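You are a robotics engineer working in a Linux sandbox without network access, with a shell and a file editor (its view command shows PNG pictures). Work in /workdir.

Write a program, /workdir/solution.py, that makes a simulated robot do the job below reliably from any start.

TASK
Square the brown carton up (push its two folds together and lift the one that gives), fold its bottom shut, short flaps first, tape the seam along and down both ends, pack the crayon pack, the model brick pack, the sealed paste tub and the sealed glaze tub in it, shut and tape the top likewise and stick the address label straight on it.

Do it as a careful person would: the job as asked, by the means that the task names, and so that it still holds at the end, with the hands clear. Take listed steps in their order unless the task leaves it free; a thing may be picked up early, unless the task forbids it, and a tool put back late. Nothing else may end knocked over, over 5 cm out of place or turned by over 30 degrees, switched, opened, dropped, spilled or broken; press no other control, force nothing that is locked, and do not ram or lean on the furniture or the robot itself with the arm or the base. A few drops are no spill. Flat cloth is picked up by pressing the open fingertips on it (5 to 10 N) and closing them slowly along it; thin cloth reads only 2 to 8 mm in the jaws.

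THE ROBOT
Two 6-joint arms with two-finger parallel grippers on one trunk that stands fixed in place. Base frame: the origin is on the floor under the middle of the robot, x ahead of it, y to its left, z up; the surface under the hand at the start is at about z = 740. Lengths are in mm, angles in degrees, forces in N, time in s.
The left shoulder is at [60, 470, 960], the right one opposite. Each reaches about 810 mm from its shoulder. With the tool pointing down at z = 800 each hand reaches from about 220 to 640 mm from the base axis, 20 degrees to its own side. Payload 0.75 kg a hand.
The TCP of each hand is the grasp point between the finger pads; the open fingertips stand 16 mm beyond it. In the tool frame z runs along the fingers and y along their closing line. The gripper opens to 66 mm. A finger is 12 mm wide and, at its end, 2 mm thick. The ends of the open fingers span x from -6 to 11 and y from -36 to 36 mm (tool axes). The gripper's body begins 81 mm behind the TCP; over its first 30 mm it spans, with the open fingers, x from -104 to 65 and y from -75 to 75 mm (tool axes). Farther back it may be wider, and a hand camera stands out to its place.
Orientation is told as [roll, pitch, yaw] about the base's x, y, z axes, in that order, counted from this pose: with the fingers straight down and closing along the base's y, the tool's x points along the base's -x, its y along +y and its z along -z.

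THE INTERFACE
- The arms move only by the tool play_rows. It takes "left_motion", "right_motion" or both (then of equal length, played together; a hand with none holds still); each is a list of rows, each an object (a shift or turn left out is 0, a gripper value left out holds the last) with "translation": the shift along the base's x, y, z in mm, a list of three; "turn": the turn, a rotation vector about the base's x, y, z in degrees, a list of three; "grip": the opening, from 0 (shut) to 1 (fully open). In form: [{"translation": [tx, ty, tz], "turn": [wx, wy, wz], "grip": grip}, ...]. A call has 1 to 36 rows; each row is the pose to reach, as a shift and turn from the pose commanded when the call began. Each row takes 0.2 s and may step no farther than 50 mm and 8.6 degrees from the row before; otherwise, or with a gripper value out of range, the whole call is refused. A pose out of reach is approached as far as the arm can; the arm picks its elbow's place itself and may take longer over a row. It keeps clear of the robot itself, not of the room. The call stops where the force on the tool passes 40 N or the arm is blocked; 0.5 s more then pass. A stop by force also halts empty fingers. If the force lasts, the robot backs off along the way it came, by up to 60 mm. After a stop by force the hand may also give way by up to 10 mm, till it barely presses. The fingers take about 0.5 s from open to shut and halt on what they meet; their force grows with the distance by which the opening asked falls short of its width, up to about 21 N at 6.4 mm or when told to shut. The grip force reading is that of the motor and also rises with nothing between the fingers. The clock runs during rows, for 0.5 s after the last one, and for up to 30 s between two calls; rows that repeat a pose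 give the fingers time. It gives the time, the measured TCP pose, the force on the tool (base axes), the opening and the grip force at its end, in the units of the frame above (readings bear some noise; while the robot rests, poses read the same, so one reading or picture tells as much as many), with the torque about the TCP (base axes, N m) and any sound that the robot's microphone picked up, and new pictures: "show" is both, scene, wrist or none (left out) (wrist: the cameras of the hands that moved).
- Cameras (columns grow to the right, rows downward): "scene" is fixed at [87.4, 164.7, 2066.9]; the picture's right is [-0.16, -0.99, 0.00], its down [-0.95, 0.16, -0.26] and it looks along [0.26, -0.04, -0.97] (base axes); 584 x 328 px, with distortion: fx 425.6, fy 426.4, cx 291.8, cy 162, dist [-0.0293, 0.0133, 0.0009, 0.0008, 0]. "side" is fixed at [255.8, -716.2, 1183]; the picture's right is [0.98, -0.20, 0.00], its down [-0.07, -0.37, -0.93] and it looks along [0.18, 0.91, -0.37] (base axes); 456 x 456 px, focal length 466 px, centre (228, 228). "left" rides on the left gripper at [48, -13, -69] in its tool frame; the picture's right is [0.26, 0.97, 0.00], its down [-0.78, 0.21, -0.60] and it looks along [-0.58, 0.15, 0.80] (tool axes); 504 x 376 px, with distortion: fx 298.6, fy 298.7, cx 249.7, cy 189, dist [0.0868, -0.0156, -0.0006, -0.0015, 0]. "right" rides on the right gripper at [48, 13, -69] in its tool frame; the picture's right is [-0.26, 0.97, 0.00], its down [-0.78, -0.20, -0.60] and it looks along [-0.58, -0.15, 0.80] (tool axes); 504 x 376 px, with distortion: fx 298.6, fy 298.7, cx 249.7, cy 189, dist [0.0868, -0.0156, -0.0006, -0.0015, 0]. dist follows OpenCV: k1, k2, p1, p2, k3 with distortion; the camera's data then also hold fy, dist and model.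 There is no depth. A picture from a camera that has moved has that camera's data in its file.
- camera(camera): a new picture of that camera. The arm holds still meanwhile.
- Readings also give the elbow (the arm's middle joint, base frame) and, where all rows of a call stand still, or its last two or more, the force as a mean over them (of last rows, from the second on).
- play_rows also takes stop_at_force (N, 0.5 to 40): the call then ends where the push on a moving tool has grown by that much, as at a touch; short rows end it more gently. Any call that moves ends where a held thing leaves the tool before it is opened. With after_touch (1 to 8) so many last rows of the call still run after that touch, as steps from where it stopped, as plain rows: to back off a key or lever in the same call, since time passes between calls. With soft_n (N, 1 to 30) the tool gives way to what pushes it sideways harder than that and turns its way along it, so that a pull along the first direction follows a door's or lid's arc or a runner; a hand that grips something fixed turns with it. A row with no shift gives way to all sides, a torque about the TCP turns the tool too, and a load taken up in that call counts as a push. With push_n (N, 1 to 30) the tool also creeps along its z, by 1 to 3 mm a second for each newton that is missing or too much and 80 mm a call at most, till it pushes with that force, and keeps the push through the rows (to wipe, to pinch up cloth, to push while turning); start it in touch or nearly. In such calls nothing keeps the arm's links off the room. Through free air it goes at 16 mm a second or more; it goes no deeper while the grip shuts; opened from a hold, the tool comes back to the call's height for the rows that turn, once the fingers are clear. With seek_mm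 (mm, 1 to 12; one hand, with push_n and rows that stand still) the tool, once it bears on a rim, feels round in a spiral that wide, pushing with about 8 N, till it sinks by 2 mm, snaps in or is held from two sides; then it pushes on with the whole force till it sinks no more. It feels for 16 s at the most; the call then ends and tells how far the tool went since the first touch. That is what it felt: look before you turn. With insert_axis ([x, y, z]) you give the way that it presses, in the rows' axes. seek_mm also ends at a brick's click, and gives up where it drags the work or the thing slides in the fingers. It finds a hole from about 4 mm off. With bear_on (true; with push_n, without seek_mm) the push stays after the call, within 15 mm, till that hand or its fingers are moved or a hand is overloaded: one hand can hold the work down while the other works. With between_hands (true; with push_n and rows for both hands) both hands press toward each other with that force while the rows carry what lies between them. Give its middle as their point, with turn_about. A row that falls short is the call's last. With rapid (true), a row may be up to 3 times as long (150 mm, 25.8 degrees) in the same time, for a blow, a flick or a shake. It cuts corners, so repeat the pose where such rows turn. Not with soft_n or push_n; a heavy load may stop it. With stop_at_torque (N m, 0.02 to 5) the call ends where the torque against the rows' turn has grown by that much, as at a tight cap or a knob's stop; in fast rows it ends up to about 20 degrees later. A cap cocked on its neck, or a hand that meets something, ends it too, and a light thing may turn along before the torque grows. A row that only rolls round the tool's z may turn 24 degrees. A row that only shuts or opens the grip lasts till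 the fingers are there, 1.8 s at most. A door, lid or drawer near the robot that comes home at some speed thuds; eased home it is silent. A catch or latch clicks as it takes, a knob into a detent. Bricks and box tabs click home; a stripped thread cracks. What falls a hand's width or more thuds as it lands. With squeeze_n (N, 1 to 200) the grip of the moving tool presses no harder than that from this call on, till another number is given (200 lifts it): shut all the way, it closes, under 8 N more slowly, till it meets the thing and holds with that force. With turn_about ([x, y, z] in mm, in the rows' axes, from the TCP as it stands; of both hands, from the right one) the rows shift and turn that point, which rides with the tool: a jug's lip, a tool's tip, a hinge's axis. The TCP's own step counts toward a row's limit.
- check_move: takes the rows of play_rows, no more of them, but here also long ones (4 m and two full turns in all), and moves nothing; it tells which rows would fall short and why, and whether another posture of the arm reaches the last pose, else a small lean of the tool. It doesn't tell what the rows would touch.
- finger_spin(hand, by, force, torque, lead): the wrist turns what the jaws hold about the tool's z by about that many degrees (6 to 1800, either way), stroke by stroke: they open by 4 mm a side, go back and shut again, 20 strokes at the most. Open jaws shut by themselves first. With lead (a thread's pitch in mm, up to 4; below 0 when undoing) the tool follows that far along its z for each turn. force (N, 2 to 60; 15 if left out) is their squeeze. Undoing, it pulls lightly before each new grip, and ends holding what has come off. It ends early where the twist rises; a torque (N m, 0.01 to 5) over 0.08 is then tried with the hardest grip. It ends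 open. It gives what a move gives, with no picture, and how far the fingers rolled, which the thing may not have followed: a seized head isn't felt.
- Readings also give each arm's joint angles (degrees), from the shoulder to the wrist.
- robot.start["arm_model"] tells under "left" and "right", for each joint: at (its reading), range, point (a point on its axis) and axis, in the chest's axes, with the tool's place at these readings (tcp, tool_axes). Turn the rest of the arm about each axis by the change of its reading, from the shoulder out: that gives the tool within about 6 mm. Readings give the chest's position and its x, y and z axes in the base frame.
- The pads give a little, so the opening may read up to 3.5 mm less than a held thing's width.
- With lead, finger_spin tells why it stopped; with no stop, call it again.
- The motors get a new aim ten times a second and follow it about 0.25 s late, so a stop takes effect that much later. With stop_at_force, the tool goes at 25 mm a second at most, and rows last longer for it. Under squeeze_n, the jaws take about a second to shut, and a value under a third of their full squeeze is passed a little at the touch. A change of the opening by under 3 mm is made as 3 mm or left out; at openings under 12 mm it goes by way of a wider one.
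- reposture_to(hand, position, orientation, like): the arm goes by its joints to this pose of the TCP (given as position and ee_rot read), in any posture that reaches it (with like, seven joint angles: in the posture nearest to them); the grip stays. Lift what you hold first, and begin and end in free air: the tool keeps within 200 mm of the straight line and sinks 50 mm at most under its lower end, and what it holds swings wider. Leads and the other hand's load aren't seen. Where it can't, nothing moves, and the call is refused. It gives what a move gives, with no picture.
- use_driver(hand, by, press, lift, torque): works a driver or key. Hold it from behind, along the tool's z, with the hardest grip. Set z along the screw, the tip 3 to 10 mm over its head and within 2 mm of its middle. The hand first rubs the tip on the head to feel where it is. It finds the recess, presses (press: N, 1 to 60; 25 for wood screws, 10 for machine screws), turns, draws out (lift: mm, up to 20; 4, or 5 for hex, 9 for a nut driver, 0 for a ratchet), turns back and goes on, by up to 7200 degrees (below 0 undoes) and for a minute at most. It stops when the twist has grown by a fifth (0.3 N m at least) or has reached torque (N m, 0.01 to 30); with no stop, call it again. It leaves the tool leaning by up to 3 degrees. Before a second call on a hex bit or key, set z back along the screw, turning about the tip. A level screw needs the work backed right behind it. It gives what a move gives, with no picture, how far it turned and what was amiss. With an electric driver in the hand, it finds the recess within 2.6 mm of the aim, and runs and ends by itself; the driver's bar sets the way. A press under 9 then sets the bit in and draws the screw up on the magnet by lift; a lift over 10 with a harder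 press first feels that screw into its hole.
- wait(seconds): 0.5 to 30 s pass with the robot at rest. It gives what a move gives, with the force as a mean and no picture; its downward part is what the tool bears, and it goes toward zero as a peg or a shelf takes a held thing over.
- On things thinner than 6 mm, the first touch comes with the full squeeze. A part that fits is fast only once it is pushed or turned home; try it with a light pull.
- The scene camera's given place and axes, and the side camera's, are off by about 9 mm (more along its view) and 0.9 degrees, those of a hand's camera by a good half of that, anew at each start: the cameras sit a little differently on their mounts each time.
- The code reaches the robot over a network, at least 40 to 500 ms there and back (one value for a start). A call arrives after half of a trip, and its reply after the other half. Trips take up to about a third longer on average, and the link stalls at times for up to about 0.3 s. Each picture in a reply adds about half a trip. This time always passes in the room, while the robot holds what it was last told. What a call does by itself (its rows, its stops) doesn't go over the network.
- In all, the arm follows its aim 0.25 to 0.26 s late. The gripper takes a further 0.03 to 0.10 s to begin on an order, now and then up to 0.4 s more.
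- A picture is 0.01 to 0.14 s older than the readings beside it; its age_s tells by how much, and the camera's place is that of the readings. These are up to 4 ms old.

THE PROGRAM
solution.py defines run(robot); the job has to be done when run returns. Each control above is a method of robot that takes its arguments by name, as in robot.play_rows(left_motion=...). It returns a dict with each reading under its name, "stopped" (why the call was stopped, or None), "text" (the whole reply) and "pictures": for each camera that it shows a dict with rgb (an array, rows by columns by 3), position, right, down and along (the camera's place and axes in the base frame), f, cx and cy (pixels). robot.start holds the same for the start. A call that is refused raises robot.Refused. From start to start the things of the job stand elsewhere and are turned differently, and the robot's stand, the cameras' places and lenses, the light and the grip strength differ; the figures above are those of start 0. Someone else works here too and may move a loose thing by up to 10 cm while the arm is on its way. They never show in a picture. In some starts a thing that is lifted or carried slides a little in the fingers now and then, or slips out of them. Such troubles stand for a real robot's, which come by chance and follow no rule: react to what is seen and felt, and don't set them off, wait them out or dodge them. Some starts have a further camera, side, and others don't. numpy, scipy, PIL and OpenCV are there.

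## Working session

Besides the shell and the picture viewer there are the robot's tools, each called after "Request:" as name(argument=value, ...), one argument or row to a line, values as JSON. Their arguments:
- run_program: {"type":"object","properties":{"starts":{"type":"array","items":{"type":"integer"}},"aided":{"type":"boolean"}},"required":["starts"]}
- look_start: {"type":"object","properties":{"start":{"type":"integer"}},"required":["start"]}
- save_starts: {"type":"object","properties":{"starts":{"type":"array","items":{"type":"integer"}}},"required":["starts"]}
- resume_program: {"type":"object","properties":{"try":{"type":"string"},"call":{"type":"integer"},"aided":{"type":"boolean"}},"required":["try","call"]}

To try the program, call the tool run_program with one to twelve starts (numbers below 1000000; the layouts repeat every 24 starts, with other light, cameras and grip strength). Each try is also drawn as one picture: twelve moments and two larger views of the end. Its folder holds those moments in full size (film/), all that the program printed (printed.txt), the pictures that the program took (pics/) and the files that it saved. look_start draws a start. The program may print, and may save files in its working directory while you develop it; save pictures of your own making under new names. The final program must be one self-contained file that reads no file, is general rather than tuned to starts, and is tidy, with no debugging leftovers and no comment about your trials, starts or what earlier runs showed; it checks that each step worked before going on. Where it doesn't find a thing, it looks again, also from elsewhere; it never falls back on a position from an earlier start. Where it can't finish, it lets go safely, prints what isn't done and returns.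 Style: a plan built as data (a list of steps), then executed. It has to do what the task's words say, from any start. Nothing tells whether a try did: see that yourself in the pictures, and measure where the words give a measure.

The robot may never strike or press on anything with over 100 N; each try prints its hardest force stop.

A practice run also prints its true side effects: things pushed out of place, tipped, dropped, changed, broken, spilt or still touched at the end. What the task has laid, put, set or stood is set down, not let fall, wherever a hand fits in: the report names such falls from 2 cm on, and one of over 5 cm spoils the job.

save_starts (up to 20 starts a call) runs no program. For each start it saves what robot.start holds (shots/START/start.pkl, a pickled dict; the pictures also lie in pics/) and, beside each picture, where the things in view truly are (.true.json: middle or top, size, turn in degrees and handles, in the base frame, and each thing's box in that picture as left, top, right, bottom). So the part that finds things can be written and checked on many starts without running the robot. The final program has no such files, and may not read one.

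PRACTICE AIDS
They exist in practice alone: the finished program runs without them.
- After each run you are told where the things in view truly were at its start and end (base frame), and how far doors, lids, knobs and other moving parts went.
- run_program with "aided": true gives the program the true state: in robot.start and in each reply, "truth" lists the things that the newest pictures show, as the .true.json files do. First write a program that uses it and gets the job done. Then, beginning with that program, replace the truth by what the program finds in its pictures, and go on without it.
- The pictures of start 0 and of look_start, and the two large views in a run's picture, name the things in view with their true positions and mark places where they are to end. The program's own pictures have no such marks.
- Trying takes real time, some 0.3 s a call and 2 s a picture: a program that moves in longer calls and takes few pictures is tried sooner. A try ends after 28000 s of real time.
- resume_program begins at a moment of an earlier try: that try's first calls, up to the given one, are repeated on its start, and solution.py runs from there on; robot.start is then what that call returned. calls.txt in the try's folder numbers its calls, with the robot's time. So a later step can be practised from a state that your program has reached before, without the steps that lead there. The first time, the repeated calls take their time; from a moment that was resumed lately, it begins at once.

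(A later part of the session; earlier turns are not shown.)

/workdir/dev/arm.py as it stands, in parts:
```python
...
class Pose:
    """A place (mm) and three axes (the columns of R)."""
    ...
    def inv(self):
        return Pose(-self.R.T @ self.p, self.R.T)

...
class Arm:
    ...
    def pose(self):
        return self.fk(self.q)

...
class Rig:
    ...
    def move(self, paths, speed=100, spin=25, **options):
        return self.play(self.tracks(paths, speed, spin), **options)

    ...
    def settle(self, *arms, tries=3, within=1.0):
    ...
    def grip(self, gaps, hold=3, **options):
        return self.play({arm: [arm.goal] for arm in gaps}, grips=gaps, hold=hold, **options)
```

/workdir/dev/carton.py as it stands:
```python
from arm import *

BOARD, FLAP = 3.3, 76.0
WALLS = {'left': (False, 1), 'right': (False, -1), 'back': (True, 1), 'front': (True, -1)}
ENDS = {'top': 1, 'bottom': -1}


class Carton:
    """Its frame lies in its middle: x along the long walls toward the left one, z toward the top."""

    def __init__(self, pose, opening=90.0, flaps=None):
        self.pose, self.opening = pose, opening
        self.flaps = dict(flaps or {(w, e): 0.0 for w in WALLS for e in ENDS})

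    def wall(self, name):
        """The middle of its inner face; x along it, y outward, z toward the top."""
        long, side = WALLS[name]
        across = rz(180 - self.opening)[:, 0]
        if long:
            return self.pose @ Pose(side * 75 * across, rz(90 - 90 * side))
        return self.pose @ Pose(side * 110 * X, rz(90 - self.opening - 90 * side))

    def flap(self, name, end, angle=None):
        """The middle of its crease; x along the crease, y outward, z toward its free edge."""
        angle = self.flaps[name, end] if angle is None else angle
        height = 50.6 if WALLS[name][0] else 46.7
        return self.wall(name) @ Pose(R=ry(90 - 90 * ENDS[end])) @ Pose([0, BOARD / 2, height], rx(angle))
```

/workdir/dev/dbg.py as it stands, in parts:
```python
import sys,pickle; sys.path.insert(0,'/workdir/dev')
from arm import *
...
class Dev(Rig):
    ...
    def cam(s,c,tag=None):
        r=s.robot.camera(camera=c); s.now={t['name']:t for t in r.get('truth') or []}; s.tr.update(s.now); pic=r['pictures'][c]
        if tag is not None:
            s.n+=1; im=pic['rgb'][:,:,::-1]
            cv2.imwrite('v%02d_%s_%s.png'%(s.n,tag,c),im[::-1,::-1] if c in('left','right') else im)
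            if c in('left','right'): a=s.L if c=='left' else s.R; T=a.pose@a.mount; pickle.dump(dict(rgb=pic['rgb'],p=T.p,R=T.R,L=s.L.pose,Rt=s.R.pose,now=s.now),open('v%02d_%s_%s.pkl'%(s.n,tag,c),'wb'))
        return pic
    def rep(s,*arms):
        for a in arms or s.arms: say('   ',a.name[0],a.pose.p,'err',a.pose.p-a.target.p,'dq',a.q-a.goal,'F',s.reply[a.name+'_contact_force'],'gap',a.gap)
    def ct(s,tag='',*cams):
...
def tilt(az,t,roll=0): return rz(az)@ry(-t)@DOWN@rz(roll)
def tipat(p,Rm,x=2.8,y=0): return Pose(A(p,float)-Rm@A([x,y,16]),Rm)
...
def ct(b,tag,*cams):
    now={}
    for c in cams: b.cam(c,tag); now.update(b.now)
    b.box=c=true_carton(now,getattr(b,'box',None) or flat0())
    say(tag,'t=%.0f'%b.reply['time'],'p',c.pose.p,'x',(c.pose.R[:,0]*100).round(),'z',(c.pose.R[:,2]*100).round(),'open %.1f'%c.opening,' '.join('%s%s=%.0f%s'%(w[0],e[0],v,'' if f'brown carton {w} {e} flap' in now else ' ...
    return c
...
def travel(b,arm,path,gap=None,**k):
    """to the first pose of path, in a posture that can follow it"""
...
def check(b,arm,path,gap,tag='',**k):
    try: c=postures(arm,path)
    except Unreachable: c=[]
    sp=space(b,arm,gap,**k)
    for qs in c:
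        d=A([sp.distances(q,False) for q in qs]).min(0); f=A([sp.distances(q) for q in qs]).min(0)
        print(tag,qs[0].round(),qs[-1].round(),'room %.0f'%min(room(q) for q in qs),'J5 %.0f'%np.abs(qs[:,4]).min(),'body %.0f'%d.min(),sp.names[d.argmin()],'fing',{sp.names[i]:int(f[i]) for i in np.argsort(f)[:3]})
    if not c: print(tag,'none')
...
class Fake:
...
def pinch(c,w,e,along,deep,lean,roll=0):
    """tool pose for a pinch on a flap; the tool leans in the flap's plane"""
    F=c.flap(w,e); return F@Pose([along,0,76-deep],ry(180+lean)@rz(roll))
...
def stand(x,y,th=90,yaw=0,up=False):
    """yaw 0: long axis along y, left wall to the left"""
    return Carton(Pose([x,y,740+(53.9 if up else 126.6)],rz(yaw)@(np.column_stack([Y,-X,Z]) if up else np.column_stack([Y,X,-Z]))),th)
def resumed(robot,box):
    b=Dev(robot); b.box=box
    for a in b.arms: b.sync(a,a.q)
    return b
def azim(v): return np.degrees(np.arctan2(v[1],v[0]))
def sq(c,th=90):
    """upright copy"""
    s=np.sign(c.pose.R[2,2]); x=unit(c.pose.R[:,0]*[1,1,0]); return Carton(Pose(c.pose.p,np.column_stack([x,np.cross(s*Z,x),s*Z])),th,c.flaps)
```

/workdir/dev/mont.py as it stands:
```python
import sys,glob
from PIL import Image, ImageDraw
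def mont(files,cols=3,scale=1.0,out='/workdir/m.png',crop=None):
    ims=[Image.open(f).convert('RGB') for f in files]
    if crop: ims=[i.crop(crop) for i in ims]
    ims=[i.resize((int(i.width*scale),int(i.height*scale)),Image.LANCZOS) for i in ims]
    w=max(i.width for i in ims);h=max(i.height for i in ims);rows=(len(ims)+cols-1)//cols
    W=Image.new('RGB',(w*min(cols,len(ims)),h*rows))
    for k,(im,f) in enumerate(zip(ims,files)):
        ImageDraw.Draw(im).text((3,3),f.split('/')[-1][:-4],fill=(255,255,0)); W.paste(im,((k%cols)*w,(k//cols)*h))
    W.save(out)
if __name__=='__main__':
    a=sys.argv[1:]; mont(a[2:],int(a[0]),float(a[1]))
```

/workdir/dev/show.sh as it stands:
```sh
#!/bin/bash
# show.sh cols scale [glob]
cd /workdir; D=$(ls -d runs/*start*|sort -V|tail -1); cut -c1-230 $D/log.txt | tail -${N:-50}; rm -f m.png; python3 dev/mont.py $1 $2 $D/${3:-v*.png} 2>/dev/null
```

```bash
cd /workdir; bash dev/show.sh 5 1 'v*side.png' | cut -c1-140 | sed 's/ F \[.*//'
```

```text
start t=286 p [419.5 -64.5 866.4] x [ -2. 100.  -0.] z [  -0.   -0. -100.] open 88.8 lt=0 lb=46 rt=-0 rb=50 bt=0? bb=-1 ft=0? fb=-0 rms 0.2
70 t=290 p [416.  -64.5 866.3] x [ -2. 100.   0.] z [  -0.    0. -100.] open 88.6 lt=0 lb=74 rt=-0 rb=74 bt=0? bb=-1 ft=0? fb=-0 rms 0.2
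    l [414.7  21.5 937.6] err [-3.4 -3.7 -3.1] dq [ 0.5  0.4 -0.2  0.1 -0.   0.3]
    r [ 416.6 -151.2  938.2] err [-4.2  2.9 -2.6] dq [ 0.6  0.1  0.4  0.  -0.2  0.1]
90 t=291 p [415.9 -64.5 866.2] x [ -2. 100.   0.] z [   0.    0. -100.] open 88.6 lt=0 lb=90 rt=-0 rb=96 bt=0? bb=-1 ft=0? fb=-0 rms 0.2
    l [413.9  19.7 929.7] err [-4.2 -5.6  0.4] dq [ 0.6 -0.   0.1  0.4 -0.6  0.5]
    r [ 416.4 -148.7  927.4] err [-4.4  5.5 -1.9] dq [ 0.7  0.2  0.1  0.5 -0.2 -0.1]
105 t=292 p [415.8 -64.5 866.2] x [ -2. 100.   0.] z [   0.    0. -100.] open 88.6 lt=0 lb=108 rt=-0 rb=112 bt=0? bb=-1 ft=0? fb=-0 rms 0.2
    l [413.6  21.1 921.7] err [-4.5 -6.3 -0.1] dq [ 0.6  0.4 -0.8  0.3  0.1 -0.3]
    r [ 416.3 -149.8  920.3] err [-4.6  6.5 -1.5] dq [ 0.7  0.2 -0.   0.6 -0.2  0.5]
115 t=293 p [413.4 -64.  866.2] x [ -2. 100.   0.] z [   0.    0. -100.] open 89.0 lt=0 lb=121 rt=-0 rb=118 bt=0? bb=-1 ft=0? fb=-0 rms 0.3
    l [411.2  24.2 916.5] err [-6.9 -6.4 -1.1] dq [ 0.9  0.4 -0.6  0.2  0.4 -0.1]
    r [ 414.2 -151.4  917. ] err [-6.8  8.2 -0.6] dq [ 1.2  0.1 -0.1  0.3  0.   1.3]
125 t=294 p [412.6 -63.8 866.2] x [ -2. 100.  -0.] z [   0.   -0. -100.] open 89.2 lt=0 lb=121 rt=-0 rb=119 bt=0? bb=-1 ft=0? fb=-0 rms 0.3
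    l [410.   25.1 917.1] err [-8.  -7.6  3.8] dq [ 1.  -0.2 -0.2  0.2  0.1  0.5]
    r [ 413.1 -151.7  916.6] err [-7.9 10.   3.4] dq [ 1.3 -0.3 -0.2  0.6  0.2  1.7]
135 t=295 p [412.2 -63.8 866.2] x [ -2. 100.   0.] z [   0.    0. -100.] open 89.3 lt=0 lb=122 rt=-0 rb=118 bt=0? bb=-1 ft=0? fb=-1 rms 0.3
    l [409.4  26.6 917. ] err [-8.6 -9.   7.7] dq [ 1.1 -0.6 -0.2  0.3  0.   0.8]
    r [ 412.7 -151.8  917. ] err [-8.3 12.8  7.7] dq [ 1.6 -0.7 -0.4  0.6  0.2  2.4]
held t=300 p [412.2 -63.9 866.2] x [ -2. 100.   0.] z [   0.    0. -100.] open 89.3 lt=0 lb=123 rt=-0 rb=118 bt=0? bb=-1 ft=0? fb=-1 rms 0.3
off t=302 p [420.5 -65.4 866.4] x [ -2. 100.   0.] z [  -0.    0. -100.] open 88.9 lt=0 lb=73 rt=-0 rb=70 bt=0? bb=-1 ft=0? fb=-1 rms 0.2
end t=304 p [420.5 -65.4 866.4] x [ -2. 100.   0.] z [  -0.    0. -100.] open 88.9 lt=0 lb=73 rt=-0 rb=70 bt=0? bb=-1 ft=0? fb=-1 rms 0.2
```

View /workdir/m.png

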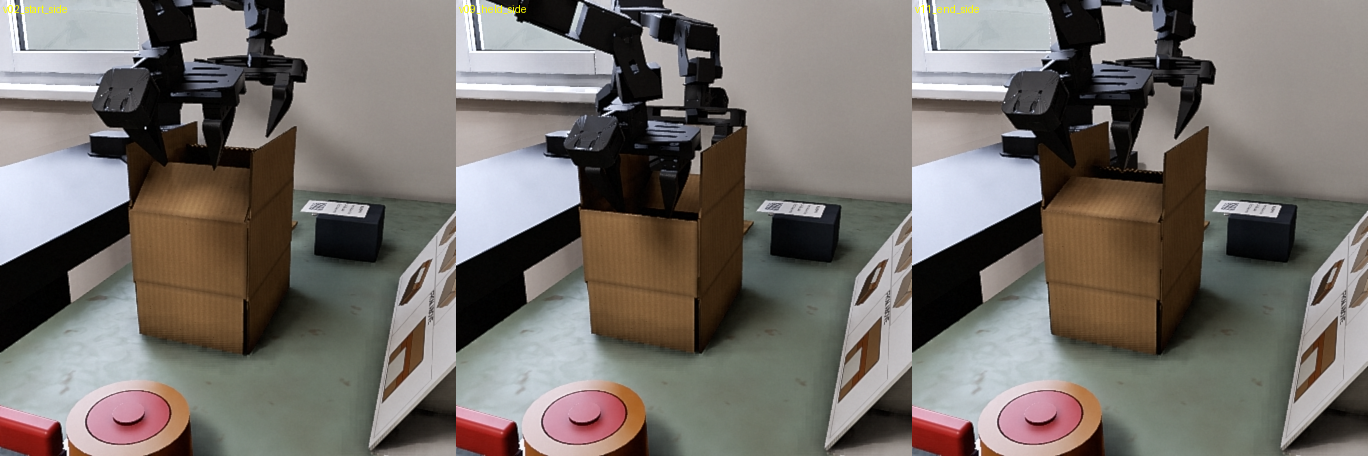

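```bash
cd /workdir
tail -1 runs/030_start22/calls.txt; cat > solution.py <<'E'
import sys; sys.path.insert(0,'/workdir/dev')
from dbg import *
def run(robot):
    b=resumed(robot,stand(424,-58)); L,R=b.arms; c=b.ct('start','scene','side')
    b.move({L:L.target+[-20,150,30],R:R.target+[0,-20,40]})
    G=pinch(sq(c),'back','bottom',0,15,30,0); end=stand(440,-60,90,-90); G2=end.pose@sq(c).pose.inv()@G
    b.travel(R,[G@Pose([0,0,-60]),G,G2],gap=25); b.move({R:G},speed=50); b.grip({R:0}); b.move({R:[G+[0,0,8],G2+[0,0,8],G2]},speed=60); b.grip({R:25}); b.move({R:G2@Pose([0,0,-60])},speed=50)
    c=b.ct('turned','scene','side'); az=azim(c.pose.R[:,1]); W={L:'front',R:'back'}
    def P(arm,a,r=58,t=45,out=2): return tipat(sq(c).flap(W[arm],'bottom',a)([0,out,r]),tilt(az+(180 if arm is R else 0),t,180),7)
    def go(a,f=1,**k): b.move({m:P(m,a,**k) for m in b.arms},speed=40,forces={m:-sq(c).flap(W[m],'bottom',a).R[:,1]*6*f for m in b.arms})
    for m in b.arms: b.travel(m,[P(m,0,out=25),P(m,0),P(m,90)],gap=60)
    go(0,0)
    for a in(10,20,35,50,70,90,95):
        go(a); b.ct('%d'%a,'scene'); b.rep()
        if a in(35,95): b.cam('side','%d'%a)
    go(70,0); go(30,0); b.ct('end','side','scene')
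E
```

```text
167 304.6 s camera
```

Request:
resume_program(
  try="030_start22",
  call=166,
  aided=true,
)

```text
start 22: the program crashed; ended at 309 s after 5 calls; force stops 0; side effects: none; picture: runs/031_start22/film.png
truly, at the start (base frame, mm): crayon pack middle [305.0, 290.0, 758.0], turned -90.0 degrees; brown carton inside top [350.0, -10.0, 818.0], turned -90.0 degrees; model brick pack middle [395.0, 200.0, 765.0], turned -90.0 degrees; sealed paste tub middle [395.0, 310.0, 768.0], turned -90.0 degrees; sealed glaze tub middle [305.0, 182.0, 767.0], turned -90.0 degrees; address label middle [529.0, 245.0, 815.0], turned -90.0 degrees; label feeder middle [555.0, 245.0, 777.0], turned -90.0 degrees; brown carton left bottom flap middle [310.0, 25.0, 748.0], turned to 0.0 degrees (shut 90.0, open 0.0); brown carton front bottom flap middle [306.0, -10.0, 742.0], turned to 0.0 degrees (shut 90.0, open 0.0); brown carton left wall middle [395.0, 25.0, 748.0], turned to 2.0 degrees (shut 90.0, open 0.0); order parts board middle [350.0, 250.0, 744.0], turned -90.0 degrees; brown carton back wall middle [395.0, -160.0, 751.0], turned to 178.0 degrees (shut 90.0, open 0.0); brown carton back bottom flap middle [306.0, -160.0, 751.0], turned to 0.0 degrees (shut 90.0, open 0.0); brown carton left top flap middle [480.0, 25.0, 748.0], turned to 0.0 degrees (shut 90.0, open 0.0); brown carton front top flap middle [484.0, -10.0, 742.0], turned to 0.0 degrees (shut 90.0, open 0.0); brown carton right bottom flap middle [310.0, -195.0, 744.0], turned to -0.0 degrees (shut 90.0, open 0.0)
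truly, at the end (base frame, mm): brown carton middle [344.0, -66.0, 866.0], turned -89.0 degrees; crayon pack middle [305.0, 290.0, 758.0], turned -90.0 degrees; brown carton inside top [420.0, -64.0, 911.0], turned -89.0 degrees; model brick pack middle [395.0, 200.0, 765.0], turned -90.0 degrees; sealed paste tub middle [395.0, 310.0, 768.0], turned -90.0 degrees; sealed glaze tub middle [305.0, 182.0, 767.0], turned -90.0 degrees; address label middle [529.0, 245.0, 815.0], turned -90.0 degrees; brown carton right bottom flap middle [423.0, -141.0, 926.0], turned to 69.9 degrees (shut 90.0, open 0.0); brown carton right wall middle [423.0, -177.0, 866.0], turned to 88.9 degrees (shut 90.0, open 0.0); brown carton front bottom flap middle [343.0, -66.0, 955.0], turned to -0.7 degrees (shut 90.0, open 0.0); brown carton back bottom flap middle [498.0, -65.0, 955.0], turned to -1.3 degrees (shut 90.0, open 0.0); brown carton left bottom flap middle [418.0, 10.0, 925.0], turned to 72.7 degrees (shut 90.0, open 0.0); brown carton left wall middle [418.0, 46.0, 866.0], turned to 88.9 degrees (shut 90.0, open 0.0); brown carton back wall middle [497.0, -65.0, 866.0], turned to 91.1 degrees (shut 90.0, open 0.0); brown carton right top flap middle [423.0, -177.0, 782.0], turned to -0.0 degrees (shut 90.0, open 0.0); order parts board middle [350.0, 250.0, 744.0], turned -90.0 degrees
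truly, parts that move: brown carton left bottom flap turns from 90 (shut) to 0 (open) degrees: 0 at the start, 0 to 123.2 on the way, 72.7 at the end; brown carton front bottom flap turns from 90 (shut) to 0 (open) degrees: 0 at the start, -0.7 to 0 on the way, -0.7 at the end; brown carton left wall turns from 90 (shut) to 0 (open) degrees: 2 at the start, 2 to 89.3 on the way, 88.9 at the end; brown carton back wall turns from 90 (shut) to 0 (open) degrees: 178 at the start, 90.7 to 178 on the way, 91.1 at the end; brown carton back bottom flap turns from 90 (shut) to 0 (open) degrees: 0 at the start, -1.3 to 0 on the way, -1.3 at the end; brown carton left top flap turns from 90 (shut) to 0 (open) degrees: 0 at the start, 0 to 0 on the way, 0 at the end; brown carton front top flap turns from 90 (shut) to 0 (open) degrees: 0 at the start, 0 to 7.1 on the way, 0.8 at the end; brown carton right bottom flap turns from 90 (shut) to 0 (open) degrees: -0 at the start, -0 to 118.6 on the way, 69.9 at the end
Traceback (most recent call last):
  File "solution.py", line 7, in run
    b.travel(R,[G@Pose([0,0,-60]),G,G2],gap=25); b.move({R:G},speed=50); b.grip({R:0}); b.move({R:[G+[0,0,8],G2+[0,0,8],G2]},speed=60); b.grip({R:25}); b.move({R:G2@Pose([0,0,-60])},speed=50)
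    ~~~~~~~~^^^^^^^^^^^^^^^^^^^^^^^^^^^^^^^^^^^
  File "/workdir/dev/dbg.py", line 119, in travel
    if not c: raise Unreachable('no posture '+str([arm.ik(p).round() for p in path]))
              ^^^^^^^^^^^^^^^^^^^^^^^^^^^^^^^^^^^^^^^^^^^^^^^^^^^^^^^^^^^^^^^^^^^^^^^
arm.Unreachable: no posture [array([ 30.,  35.,  48.,  30.,  82., 123.]), array([ 33.,  39.,  51.,  30.,  74., 123.]), array([  48.,   15.,   90.,  -23.,   55., -116.])]
```

```bash
cd /workdir; bash dev/show.sh 5 .8 'v*side.png' | cut -c1-140 | sed 's/ F \[.*//'
```

```text
start t=306 p [420.5 -65.4 866.4] x [ -2. 100.   0.] z [   0.    0. -100.] open 88.9 lt=0? lb=73 rt=-0 rb=70 bt=2 bb=-1 ft=0? fb=-1 rms 0.2
```

View /workdir/m.png

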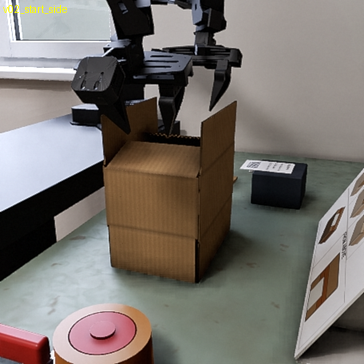

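```bash
cd /workdir; tail -6 runs/031_start22/calls.txt; ls runs/031_start22/film; python3 dev/mont.py 4 0.6 runs/031_start22/film/*.png
```

```text
166 304.4 s camera
167 305.4 s reposture_to
168 306.2 s reposture_to
169 306.3 s camera
170 306.4 s camera
171 308.7 s play_rows
00_284s.png
01_284s.png
02_300s.png
03_300s.png
04_300s.png
05_300s.png
06_306s.png
07_306s.png
08_306s.png
09_306s.png
10_309s.png
11_309s.png
```

View /workdir/m.png

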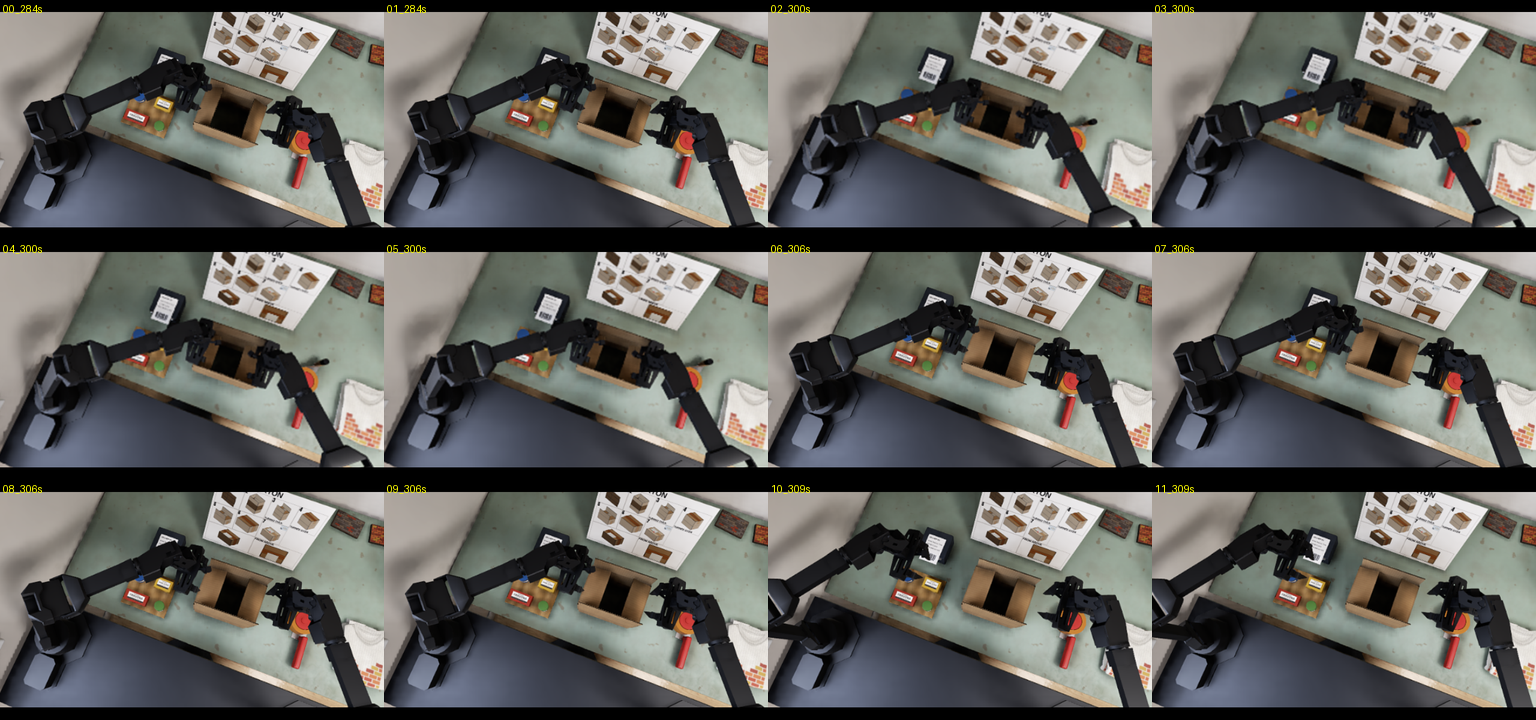

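```bash
cd /workdir; sed -i "s/'bottom',0,15,30,0)/'bottom',0,15,30,180)/" solution.py
```

```text
(no output)
```

Request:
resume_program(
  try="030_start22",
  call=166,
  aided=true,
)

```text
start 22: the program ran to its end; ended at 354 s after 41 calls; force stops 1, the hardest at 40 N; side effects: carton back bottom is still touched; carton front bottom is still touched; picture: runs/032_start22/film.png
truly, at the start (base frame, mm): crayon pack middle [305.0, 290.0, 758.0], turned -90.0 degrees; brown carton inside top [350.0, -10.0, 818.0], turned -90.0 degrees; model brick pack middle [395.0, 200.0, 765.0], turned -90.0 degrees; sealed paste tub middle [395.0, 310.0, 768.0], turned -90.0 degrees; sealed glaze tub middle [305.0, 182.0, 767.0], turned -90.0 degrees; address label middle [529.0, 245.0, 815.0], turned -90.0 degrees; label feeder middle [555.0, 245.0, 777.0], turned -90.0 degrees; brown carton left bottom flap middle [310.0, 25.0, 748.0], turned to 0.0 degrees (shut 90.0, open 0.0); brown carton front bottom flap middle [306.0, -10.0, 742.0], turned to 0.0 degrees (shut 90.0, open 0.0); brown carton left wall middle [395.0, 25.0, 748.0], turned to 2.0 degrees (shut 90.0, open 0.0); order parts board middle [350.0, 250.0, 744.0], turned -90.0 degrees; brown carton back wall middle [395.0, -160.0, 751.0], turned to 178.0 degrees (shut 90.0, open 0.0); brown carton back bottom flap middle [306.0, -160.0, 751.0], turned to 0.0 degrees (shut 90.0, open 0.0); brown carton left top flap middle [480.0, 25.0, 748.0], turned to 0.0 degrees (shut 90.0, open 0.0); brown carton front top flap middle [484.0, -10.0, 742.0], turned to 0.0 degrees (shut 90.0, open 0.0); brown carton right bottom flap middle [310.0, -195.0, 744.0], turned to -0.0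 degrees (shut 90.0, open 0.0)
truly, at the end (base frame, mm): brown carton middle [447.0, 21.0, 866.0], turned 178.0 degrees; crayon pack middle [305.0, 290.0, 758.0], turned -90.0 degrees; brown carton inside top [444.0, -56.0, 911.0], turned 178.0 degrees; model brick pack middle [395.0, 200.0, 765.0], turned -90.0 degrees; sealed paste tub middle [395.0, 310.0, 768.0], turned -90.0 degrees; sealed glaze tub middle [305.0, 182.0, 767.0], turned -90.0 degrees; address label middle [529.0, 245.0, 815.0], turned -90.0 degrees; brown carton front bottom flap middle [447.0, 15.0, 955.0], turned to 8.3 degrees (shut 90.0, open 0.0); brown carton back bottom flap middle [441.0, -128.0, 955.0], turned to 7.4 degrees (shut 90.0, open 0.0); brown carton back wall middle [441.0, -133.0, 866.0], turned to 90.2 degrees (shut 90.0, open 0.0); brown carton left bottom flap middle [519.0, -59.0, 925.0], turned to 72.3 degrees (shut 90.0, open 0.0); brown carton right bottom flap middle [368.0, -53.0, 926.0], turned to 69.9 degrees (shut 90.0, open 0.0); brown carton left wall middle [556.0, -60.0, 866.0], turned to 89.8 degrees (shut 90.0, open 0.0); brown carton right wall middle [332.0, -52.0, 866.0], turned to 89.8 degrees (shut 90.0, open 0.0); brown carton front top flap middle [447.0, 20.0, 778.0], turned to 0.9 degrees (shut 90.0, open 0.0); brown carton back top flap middle [441.0, -132.0, 778.0], turned to 0.5 degrees (shut 90.0, open 0.0)
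truly, parts that move: brown carton left bottom flap turns from 90 (shut) to 0 (open) degrees: 0 at the start, 0 to 72.7 on the way, 72.3 at the end; brown carton front bottom flap turns from 90 (shut) to 0 (open) degrees: 0 at the start, -0.7 to 8.5 on the way, 8.3 at the end; brown carton left wall turns from 90 (shut) to 0 (open) degrees: 2 at the start, 2 to 89.9 on the way, 89.8 at the end; brown carton back wall turns from 90 (shut) to 0 (open) degrees: 178 at the start, 90.1 to 178 on the way, 90.2 at the end; brown carton back bottom flap turns from 90 (shut) to 0 (open) degrees: 0 at the start, -1.3 to 7.8 on the way, 7.4 at the end; brown carton left top flap turns from 90 (shut) to 0 (open) degrees: 0 at the start, 0 to 0.4 on the way, 0.4 at the end; brown carton front top flap turns from 90 (shut) to 0 (open) degrees: 0 at the start, 0 to 1.6 on the way, 0.9 at the end; brown carton right bottom flap turns from 90 (shut) to 0 (open) degrees: -0 at the start, -0 to 70.3 on the way, 69.9 at the end
STOP stopped in row 3 (right hand): the arm was blocked (hand on something outside); the commanded pose is now the measured one
STOP stopped in row 11 (left hand): the arm was blocked (hand on something outside); the commanded pose is now the measured one
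STOP stopped in row 12 (left hand): the force on the tool passed its limit at 40 N (the readings are from after the stop); the commanded pose is now the measured one
STOP stopped in row 12 (left hand): the arm was blocked (hand on something outside); the commanded pose is now the measured one
```

```bash
cd /workdir; bash dev/show.sh 5 .8 'v*side.png' | cut -c1-140 | sed 's/ F \[.*//'
```

```text
start t=306 p [420.5 -65.4 866.4] x [ -2. 100.   0.] z [   0.    0. -100.] open 88.9 lt=0? lb=73 rt=-0 rb=70 bt=2 bb=-1 ft=0? fb=-1 rms 0.2
  travel r 2 [ 30.  35.  48.  30.  82. -57.] [ 48.  15.  90. -23.  55.  64.] clear 35 ('back', 'bottom')
turned t=326 p [438.  -59.2 866.4] x [100.   1.  -0.] z [  -0.    0. -100.] open 88.9 lt=0? lb=73 rt=-0 rb=70 bt=0 bb=-1 ft=0? fb=-1 rms 0.3
  travel l 1 [ 36.  26.  80.  42.  58. 104.] [ 43.  40.  67.  41.  52. 110.] clear 23 ('front', 'bottom')
  travel r 2 [20. 13. 99. 54. 59. 90.] [30. 24. 94. 57. 49. 92.] clear 22 ('back', 'bottom')
10 t=335 p [439.6 -58.9 866.4] x [100.   1.   0.] z [   0.   -0. -100.] open 89.7 lt=0? lb=73 rt=-0 rb=70 bt=0 bb=7 ft=0? fb=8 rms 0.2
    l [440.3  27.9 980.2] err [ 2.8  2.3 -0.6] dq [-0.3 -0.   0.2 -0.1 -0.3 -0.4]
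    r [ 439.6 -147.4  979.6] err [ 1.1 -3.3 -1.2] dq [-0.4  0.   0.1 -0.3  0.3 -0. ]
20 t=336 p [439.5 -58.9 866.4] x [100.   1.   0.] z [   0.   -0. -100.] open 89.8 lt=0 lb=73 rt=-0? rb=70 bt=0 bb=8 ft=0? fb=8 rms 0.2
    l [449.3  28.8 976.3] err [11.7 13.1 -2.2] dq [-1.6 -0.3  0.7 -0.3 -0.2 -1.6]
    r [ 446.2 -147.5  975.3] err [  7.7 -13.3  -3.3] dq [-1.7  0.1  0.2 -0.7  0.3 -1.3]
35 t=338 p [439.5 -58.9 866.4] x [100.   1.   0.] z [   0.   -0. -100.] open 89.8 lt=0 lb=73 rt=-0? rb=70 bt=0 bb=8 ft=0? fb=8 rms 0.2
    l [465.7  31.1 966.3] err [28.1 29.  -5.7] dq [-3.6  0.1  0.3 -1.2  0.4 -2.5]
    r [ 457.3 -148.7  967.1] err [ 18.9 -28.1  -4.9] dq [-3.6  0.   0.2 -1.6  0.4 -2.1]
50 t=339 p [439.5 -58.9 866.4] x [100.   1.   0.] z [   0.   -0. -100.] open 89.8 lt=0 lb=73 rt=-0? rb=70 bt=0 bb=8 ft=0? fb=8 rms 0.2
    l [478.7  33.9 953.6] err [41.  43.4 -8.6] dq [-5.3  0.   0.6 -1.9  0.6 -3. ]
    r [ 467.  -150.9  954.3] err [ 28.8 -41.9  -7.9] dq [-5.4  0.1  0.5 -2.   0.3 -2.6]
70 t=340 p [439.1 -57.9 866.4] x [100.   0.   0.] z [   0.    0. -100.] open 89.9 lt=0 lb=73 rt=-0? rb=70 bt=0 bb=2 ft=1 fb=2 rms 0.2
    l [492.6  38.7 932.8] err [0. 0. 0.] dq [0. 0. 0. 0. 0. 0.]
    r [ 477.8 -154.9  934.2] err [0. 0. 0.] dq [0. 0. 0. 0. 0. 0.]
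90 t=344 p [443.6 -55.6 866.4] x [100.  -5.   0.] z [   0.   -0. -100.] open 87.4 lt=0 lb=72 rt=-0? rb=70 bt=0 bb=0 ft=1 fb=0 rms 0.2
    l [500.   40.1 922.7] err [0. 0. 0.] dq [0. 0. 0. 0. 0. 0.]
    r [ 481.5 -154.   922.7] err [0. 0. 0.] dq [0. 0. 0. 0. 0. 0.]
95 t=347 p [445.5 -54.6 866.5] x [100.  -6.   0.] z [   0.    0. -100.] open 87.2 lt=0 lb=72 rt=-0? rb=70 bt=0 bb=-0 ft=2 fb=-1 rms 0.2
    l [502.1  41.2 922. ] err [0. 0. 0.] dq [0. 0. 0. 0. 0. 0.]
    r [ 481.6 -153.9  922.1] err [0. 0. 0.] dq [0. 0. 0. 0. 0. 0.]
end t=354 p [444.  -56.  866.4] x [100.  -4.   0.] z [   0.    0. -100.] open 89.8 lt=0 lb=72 rt=-0? rb=70 bt=0 bb=7 ft=1 fb=8 rms 0.2
```

View /workdir/m.png

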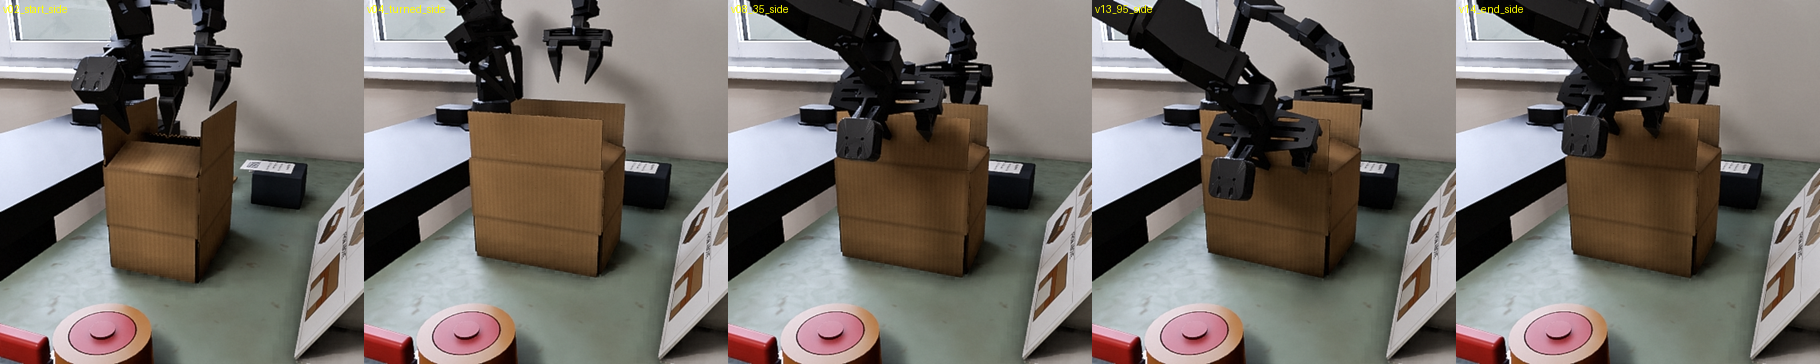

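```bash
cd /workdir
grep -n camera runs/032_start22/calls.txt | sed -n '/ 32[0-9]\./p'; cd tmp; cat > t1.py <<'E'
import sys; sys.path.insert(0,'/workdir/dev')
from dbg import *
b=Dev(Fake()); L,R=b.arms
c=b.box=stand(438,-59,90,-90)
for k,v in dict(left=120,right=120,front=-40,back=-40).items(): c.flaps[k,'bottom']=v
for w in('right','left'):
  F=c.flap(w,'bottom',0)
  for t in(15,25,35):
    for roll in(0,180):
        Rm=tilt(90,t,roll)
        path=[tipat(F([0,-26,z]),Rm) for z in(40,-45)]
        b.check(R,path,62,f'{w} {t} {roll}',other=False,skip=[(w,'bottom')])
E
python3 t1.py | grep -v '^\S* \S* \S* \[[^]]* -[0-9]*\. *\S*\] '
```

```text
180:180 326.1 s camera
181:181 326.3 s camera
right 15 180 [ 49.  20.  81.  14.  67. 140.] [ 49.  25.  90.  16.  53. 137.] room 35 J5 53 body -25 ('back', 'bottom') fing {('back', 'bottom'): -25, 'right': 3, 'back': 34}
right 25 180 [ 46.  16.  91.  24.  56. 131.] [ 46.  22.  98.  28.  43. 124.] room 44 J5 43 body -23 ('back', 'bottom') fing {('back', 'bottom'): -23, 'right': 3, 'back': 20}
right 35 180 [ 43.  13.  99.  38.  47. 118.] [ 43.  20. 105.  48.  36. 105.] room 50 J5 36 body -29 ('back', 'bottom') fing {('back', 'bottom'): -28, 'right': 3, 'back': 5}
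left 15 0 none
left 15 180 none
left 25 180 [ 33.  46.  39.  24.  80. 126.] [ 33.  48.  52.  26.  66. 120.] room 22 J5 66 body -23 ('back', 'bottom') fing {('back', 'bottom'): -23, 'left': 3, 'back': 20}
left 35 180 [ 30.  41.  53.  35.  69. 117.] [ 30.  44.  62.  39.  58. 109.] room 26 J5 58 body -29 ('back', 'bottom') fing {('back', 'bottom'): -28, 'left': 3, 'back': 5}
```

```bash
cd /workdir; cat > solution.py <<'E'
import sys; sys.path.insert(0,'/workdir/dev')
from dbg import *
def run(robot):
    b=resumed(robot,stand(438,-59,90,-90)); L,R=b.arms; c=sq(b.ct('start','scene','side'))
    az=azim(c.pose.R[:,1]); top=c.pose([0,0,-46.7])
    def H(z): return tipat(top+[0,-8,z],tilt(az+180,5,0))
    def P(a,r=50,t=80,out=2): return tipat(c.flap('front','bottom',a)([0,out,r]),tilt(az,t,180),7)
    b.travel(R,[H(95),H(-10)],gap=66); b.move({R:H(35)}); b.settle(R)
    for z in(20,12,4,-4,-10,-14):
        b.move({R:H(z)},speed=20); b.ct('z%d'%z,'scene'); b.rep(R)
    b.cam('side','held'); b.cam('right','held')
    b.travel(L,[P(0,out=25),P(60)],gap=60); b.move({L:P(0)},speed=40)
    for a in(10,20,35,50):
        b.move({L:P(a)},speed=40,forces={L:-c.flap('front','bottom',a).R[:,1]*6,R:Y*5}); b.ct('a%d'%a,'scene'); b.rep()
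    b.cam('side','end')
E
```

```text
(no output)
```

Request:
resume_program(
  try="032_start22",
  call=180,
  aided=true,
)

```text
start 22: the program ran to its end; ended at 353 s after 36 calls; force stops 0; side effects: carton front bottom is still touched; carton left bottom is still touched; carton right bottom is still touched; picture: runs/033_start22/film.png
truly, at the start (base frame, mm): crayon pack middle [305.0, 290.0, 758.0], turned -90.0 degrees; brown carton inside top [350.0, -10.0, 818.0], turned -90.0 degrees; model brick pack middle [395.0, 200.0, 765.0], turned -90.0 degrees; sealed paste tub middle [395.0, 310.0, 768.0], turned -90.0 degrees; sealed glaze tub middle [305.0, 182.0, 767.0], turned -90.0 degrees; address label middle [529.0, 245.0, 815.0], turned -90.0 degrees; label feeder middle [555.0, 245.0, 777.0], turned -90.0 degrees; brown carton left bottom flap middle [310.0, 25.0, 748.0], turned to 0.0 degrees (shut 90.0, open 0.0); brown carton front bottom flap middle [306.0, -10.0, 742.0], turned to 0.0 degrees (shut 90.0, open 0.0); brown carton left wall middle [395.0, 25.0, 748.0], turned to 2.0 degrees (shut 90.0, open 0.0); order parts board middle [350.0, 250.0, 744.0], turned -90.0 degrees; brown carton back wall middle [395.0, -160.0, 751.0], turned to 178.0 degrees (shut 90.0, open 0.0); brown carton back bottom flap middle [306.0, -160.0, 751.0], turned to 0.0 degrees (shut 90.0, open 0.0); brown carton left top flap middle [480.0, 25.0, 748.0], turned to 0.0 degrees (shut 90.0, open 0.0); brown carton front top flap middle [484.0, -10.0, 742.0], turned to 0.0 degrees (shut 90.0, open 0.0); brown carton right bottom flap middle [310.0, -195.0, 744.0], turned to -0.0 degrees (shut 90.0, open 0.0)
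truly, at the end (base frame, mm): brown carton middle [443.0, 12.0, 866.0], turned -180.0 degrees; crayon pack middle [305.0, 290.0, 758.0], turned -90.0 degrees; brown carton inside top [444.0, -65.0, 911.0], turned -180.0 degrees; model brick pack middle [395.0, 200.0, 765.0], turned -90.0 degrees; sealed paste tub middle [395.0, 310.0, 768.0], turned -90.0 degrees; sealed glaze tub middle [305.0, 182.0, 767.0], turned -90.0 degrees; address label middle [529.0, 245.0, 815.0], turned -90.0 degrees; brown carton front bottom flap middle [443.0, -13.0, 946.0], turned to 41.1 degrees (shut 90.0, open 0.0); brown carton left bottom flap middle [516.0, -64.0, 915.0], turned to 87.0 degrees (shut 90.0, open 0.0); brown carton right bottom flap middle [369.0, -66.0, 915.0], turned to 86.9 degrees (shut 90.0, open 0.0); brown carton back bottom flap middle [442.0, -142.0, 955.0], turned to -1.1 degrees (shut 90.0, open 0.0); brown carton back wall middle [442.0, -142.0, 866.0], turned to 91.0 degrees (shut 90.0, open 0.0); brown carton left wall middle [555.0, -64.0, 866.0], turned to 89.0 degrees (shut 90.0, open 0.0); brown carton right wall middle [331.0, -66.0, 866.0], turned to 89.0 degrees (shut 90.0, open 0.0); brown carton back top flap middle [442.0, -140.0, 778.0], turned to 2.7 degrees (shut 90.0, open 0.0); brown carton front top flap middle [443.0, 13.0, 778.0], turned to -1.2 degrees (shut 90.0, open 0.0)
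truly, parts that move: brown carton left bottom flap turns from 90 (shut) to 0 (open) degrees: 0 at the start, 0 to 87 on the way, 87 at the end; brown carton front bottom flap turns from 90 (shut) to 0 (open) degrees: 0 at the start, -0.7 to 41.1 on the way, 41.1 at the end; brown carton left wall turns from 90 (shut) to 0 (open) degrees: 2 at the start, 2 to 89 on the way, 89 at the end; brown carton back wall turns from 90 (shut) to 0 (open) degrees: 178 at the start, 91 to 178 on the way, 91 at the end; brown carton back bottom flap turns from 90 (shut) to 0 (open) degrees: 0 at the start, -1.3 to 0 on the way, -1.1 at the end; brown carton left top flap turns from 90 (shut) to 0 (open) degrees: 0 at the start, 0 to 0.4 on the way, 0.4 at the end; brown carton front top flap turns from 90 (shut) to 0 (open) degrees: 0 at the start, -1.2 to 1.8 on the way, -1.2 at the end; brown carton right bottom flap turns from 90 (shut) to 0 (open) degrees: -0 at the start, -0 to 86.9 on the way, 86.9 at the end
```

```bash
cd /workdir; bash dev/show.sh 5 .8 'v*[te].png' | cut -c1-160 | sed 's/ F \[.*\]//'
```

```text
start t=328 p [438.  -59.2 866.4] x [100.   1.  -0.] z [  -0.    0. -100.] open 88.9 lt=0? lb=73 rt=-0 rb=70 bt=0 bb=-1 ft=0? fb=-1 rms 0.3
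  travel r 2 [ 45.  43.  30.   7. 103. -41.] [ 45.  40.  56.   7.  80. -42.] clear 65 ('back', 'bottom')
z20 t=336 p [438.  -59.2 866.4] x [100.   1.  -0.] z [  -0.    0. -100.] open 88.9 lt=0? lb=73 rt=-0 rb=70 bt=0 bb=-1 ft=1 fb=-1 rms 0.2
    r [438.  -67.  949.4] err [ 0.  -1.1  0.2] dq [ 0.  -0.3  0.5 -0.2 -0.3  0.2] gap 65.3
z12 t=338 p [437.8 -59.2 866.5] x [100.   1.  -0.] z [  -0.    0. -100.] open 88.8 lt=0? lb=73 rt=-0 rb=71 bt=0 bb=-1 ft=1 fb=-1 rms 0.2
    r [438.1 -66.  943.4] err [ 0.2 -0.1  2.1] dq [ 0.  -0.4  0.3 -0.1 -0.3  0.4] gap 65.3
z4 t=339 p [437.1 -59.3 866.4] x [100.   0.   0.] z [   0.    0. -100.] open 88.8 lt=0 lb=76 rt=-0? rb=76 bt=0 bb=-1 ft=1 fb=-1 rms 0.2
    r [438.3 -66.4 935.9] err [ 0.3 -0.5  2.6] dq [-0.  -0.5  0.3 -0.1 -0.3  0.3] gap 62.8
z-4 t=340 p [437.1 -59.2 866.4] x [100.   0.   0.] z [   0.    0. -100.] open 88.8 lt=0 lb=80 rt=-0? rb=80 bt=-0 bb=-1 ft=1 fb=-1 rms 0.3
    r [438.3 -66.3 930.2] err [ 0.3 -0.4  4.9] dq [ 0.  -0.7  0.3 -0.2 -0.2  0.2] gap 60.3
z-10 t=341 p [437.1 -58.6 866.4] x [100.   0.   0.] z [   0.   -0. -100.] open 88.8 lt=0 lb=84 rt=-0? rb=83 bt=-0 bb=-1 ft=2 fb=-1 rms 0.3
    r [438.2 -65.6 926.2] err [0.2 0.2 6.9] dq [ 0.  -0.9  0.2 -0.1 -0.2  0.2] gap 58.9
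z-14 t=342 p [437.1 -58.5 866.4] x [100.   0.   0.] z [   0.   -0. -100.] open 88.8 lt=0 lb=85 rt=-0? rb=85 bt=-0 bb=-1 ft=2 fb=-1 rms 0.2
    r [438.3 -65.7 923.9] err [0.4 0.1 8.6] dq [ 0.  -1.   0.2 -0.1 -0.2  0.3] gap 58.2
  travel l 2 [30. 31. 97. 98. 64. 51.] [ 37.  40.  86. 102.  58.  52.] clear 22 ('front', 'bottom')
a10 t=349 p [438.  -59.4 866.4] x [100.   1.   0.] z [   0.    0. -100.] open 88.8 lt=0? lb=86 rt=-0? rb=86 bt=0 bb=-1 ft=1 fb=9 rms 0.2
    l [438.3  27.5 962.6] err [ 0.8 -0.1  0.1] dq [ 0.   0.  -0.   0.2 -0.2 -0.1] gap 60.0
    r [439.1 -66.4 922.8] err [ 1.1 -0.6  7.5] dq [-0.1 -1.   0.3 -0.1 -0.3 -0. ] gap 58.2
a20 t=350 p [440.9 -62.2 866.4] x [100.   1.   0.] z [   0.    0. -100.] open 88.8 lt=0? lb=86 rt=-0? rb=86 bt=1 bb=-1 ft=-0 fb=12 rms 0.2
    l [441.3  22.3 962. ] err [3.8 3.1 1.5] dq [-0.5  0.  -0.1  0.1  0.4  0.2] gap 60.0
    r [442.  -69.4 922.5] err [ 4.  -3.6  7.2] dq [-0.5 -0.9  0.3 -0.2 -0.2 -0.5] gap 58.2
a35 t=351 p [442.5 -64.4 866.4] x [100.   1.   0.] z [   0.    0. -100.] open 88.8 lt=0? lb=86 rt=-0? rb=86 bt=2 bb=-1 ft=-1 fb=23 rms 0.3
    l [443.1  12.7 959.5] err [5.5 5.3 4.5] dq [-0.8 -0.3  0.   0.1  0.4  0.7] gap 60.3
    r [443.9 -71.3 922.3] err [ 5.9 -5.5  7.1] dq [-0.7 -0.9  0.3 -0.3 -0.2 -0.6] gap 58.2
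a50 t=352 p [442.6 -64.9 866.4] x [100.   1.   0.] z [   0.    0. -100.] open 89.0 lt=0? lb=87 rt=-0? rb=87 bt=3 bb=-1 ft=-1 fb=41 rms 0.2
    l [442.6   1.4 953.2] err [5.  4.1 6.7] dq [-0.6 -0.5  0.1  0.5  0.3  0.9] gap 60.3
    r [444.  -71.8 921.9] err [ 6.  -5.9  6.6] dq [-0.8 -0.9  0.3 -0.4 -0.2 -0.3] gap 58.0
```

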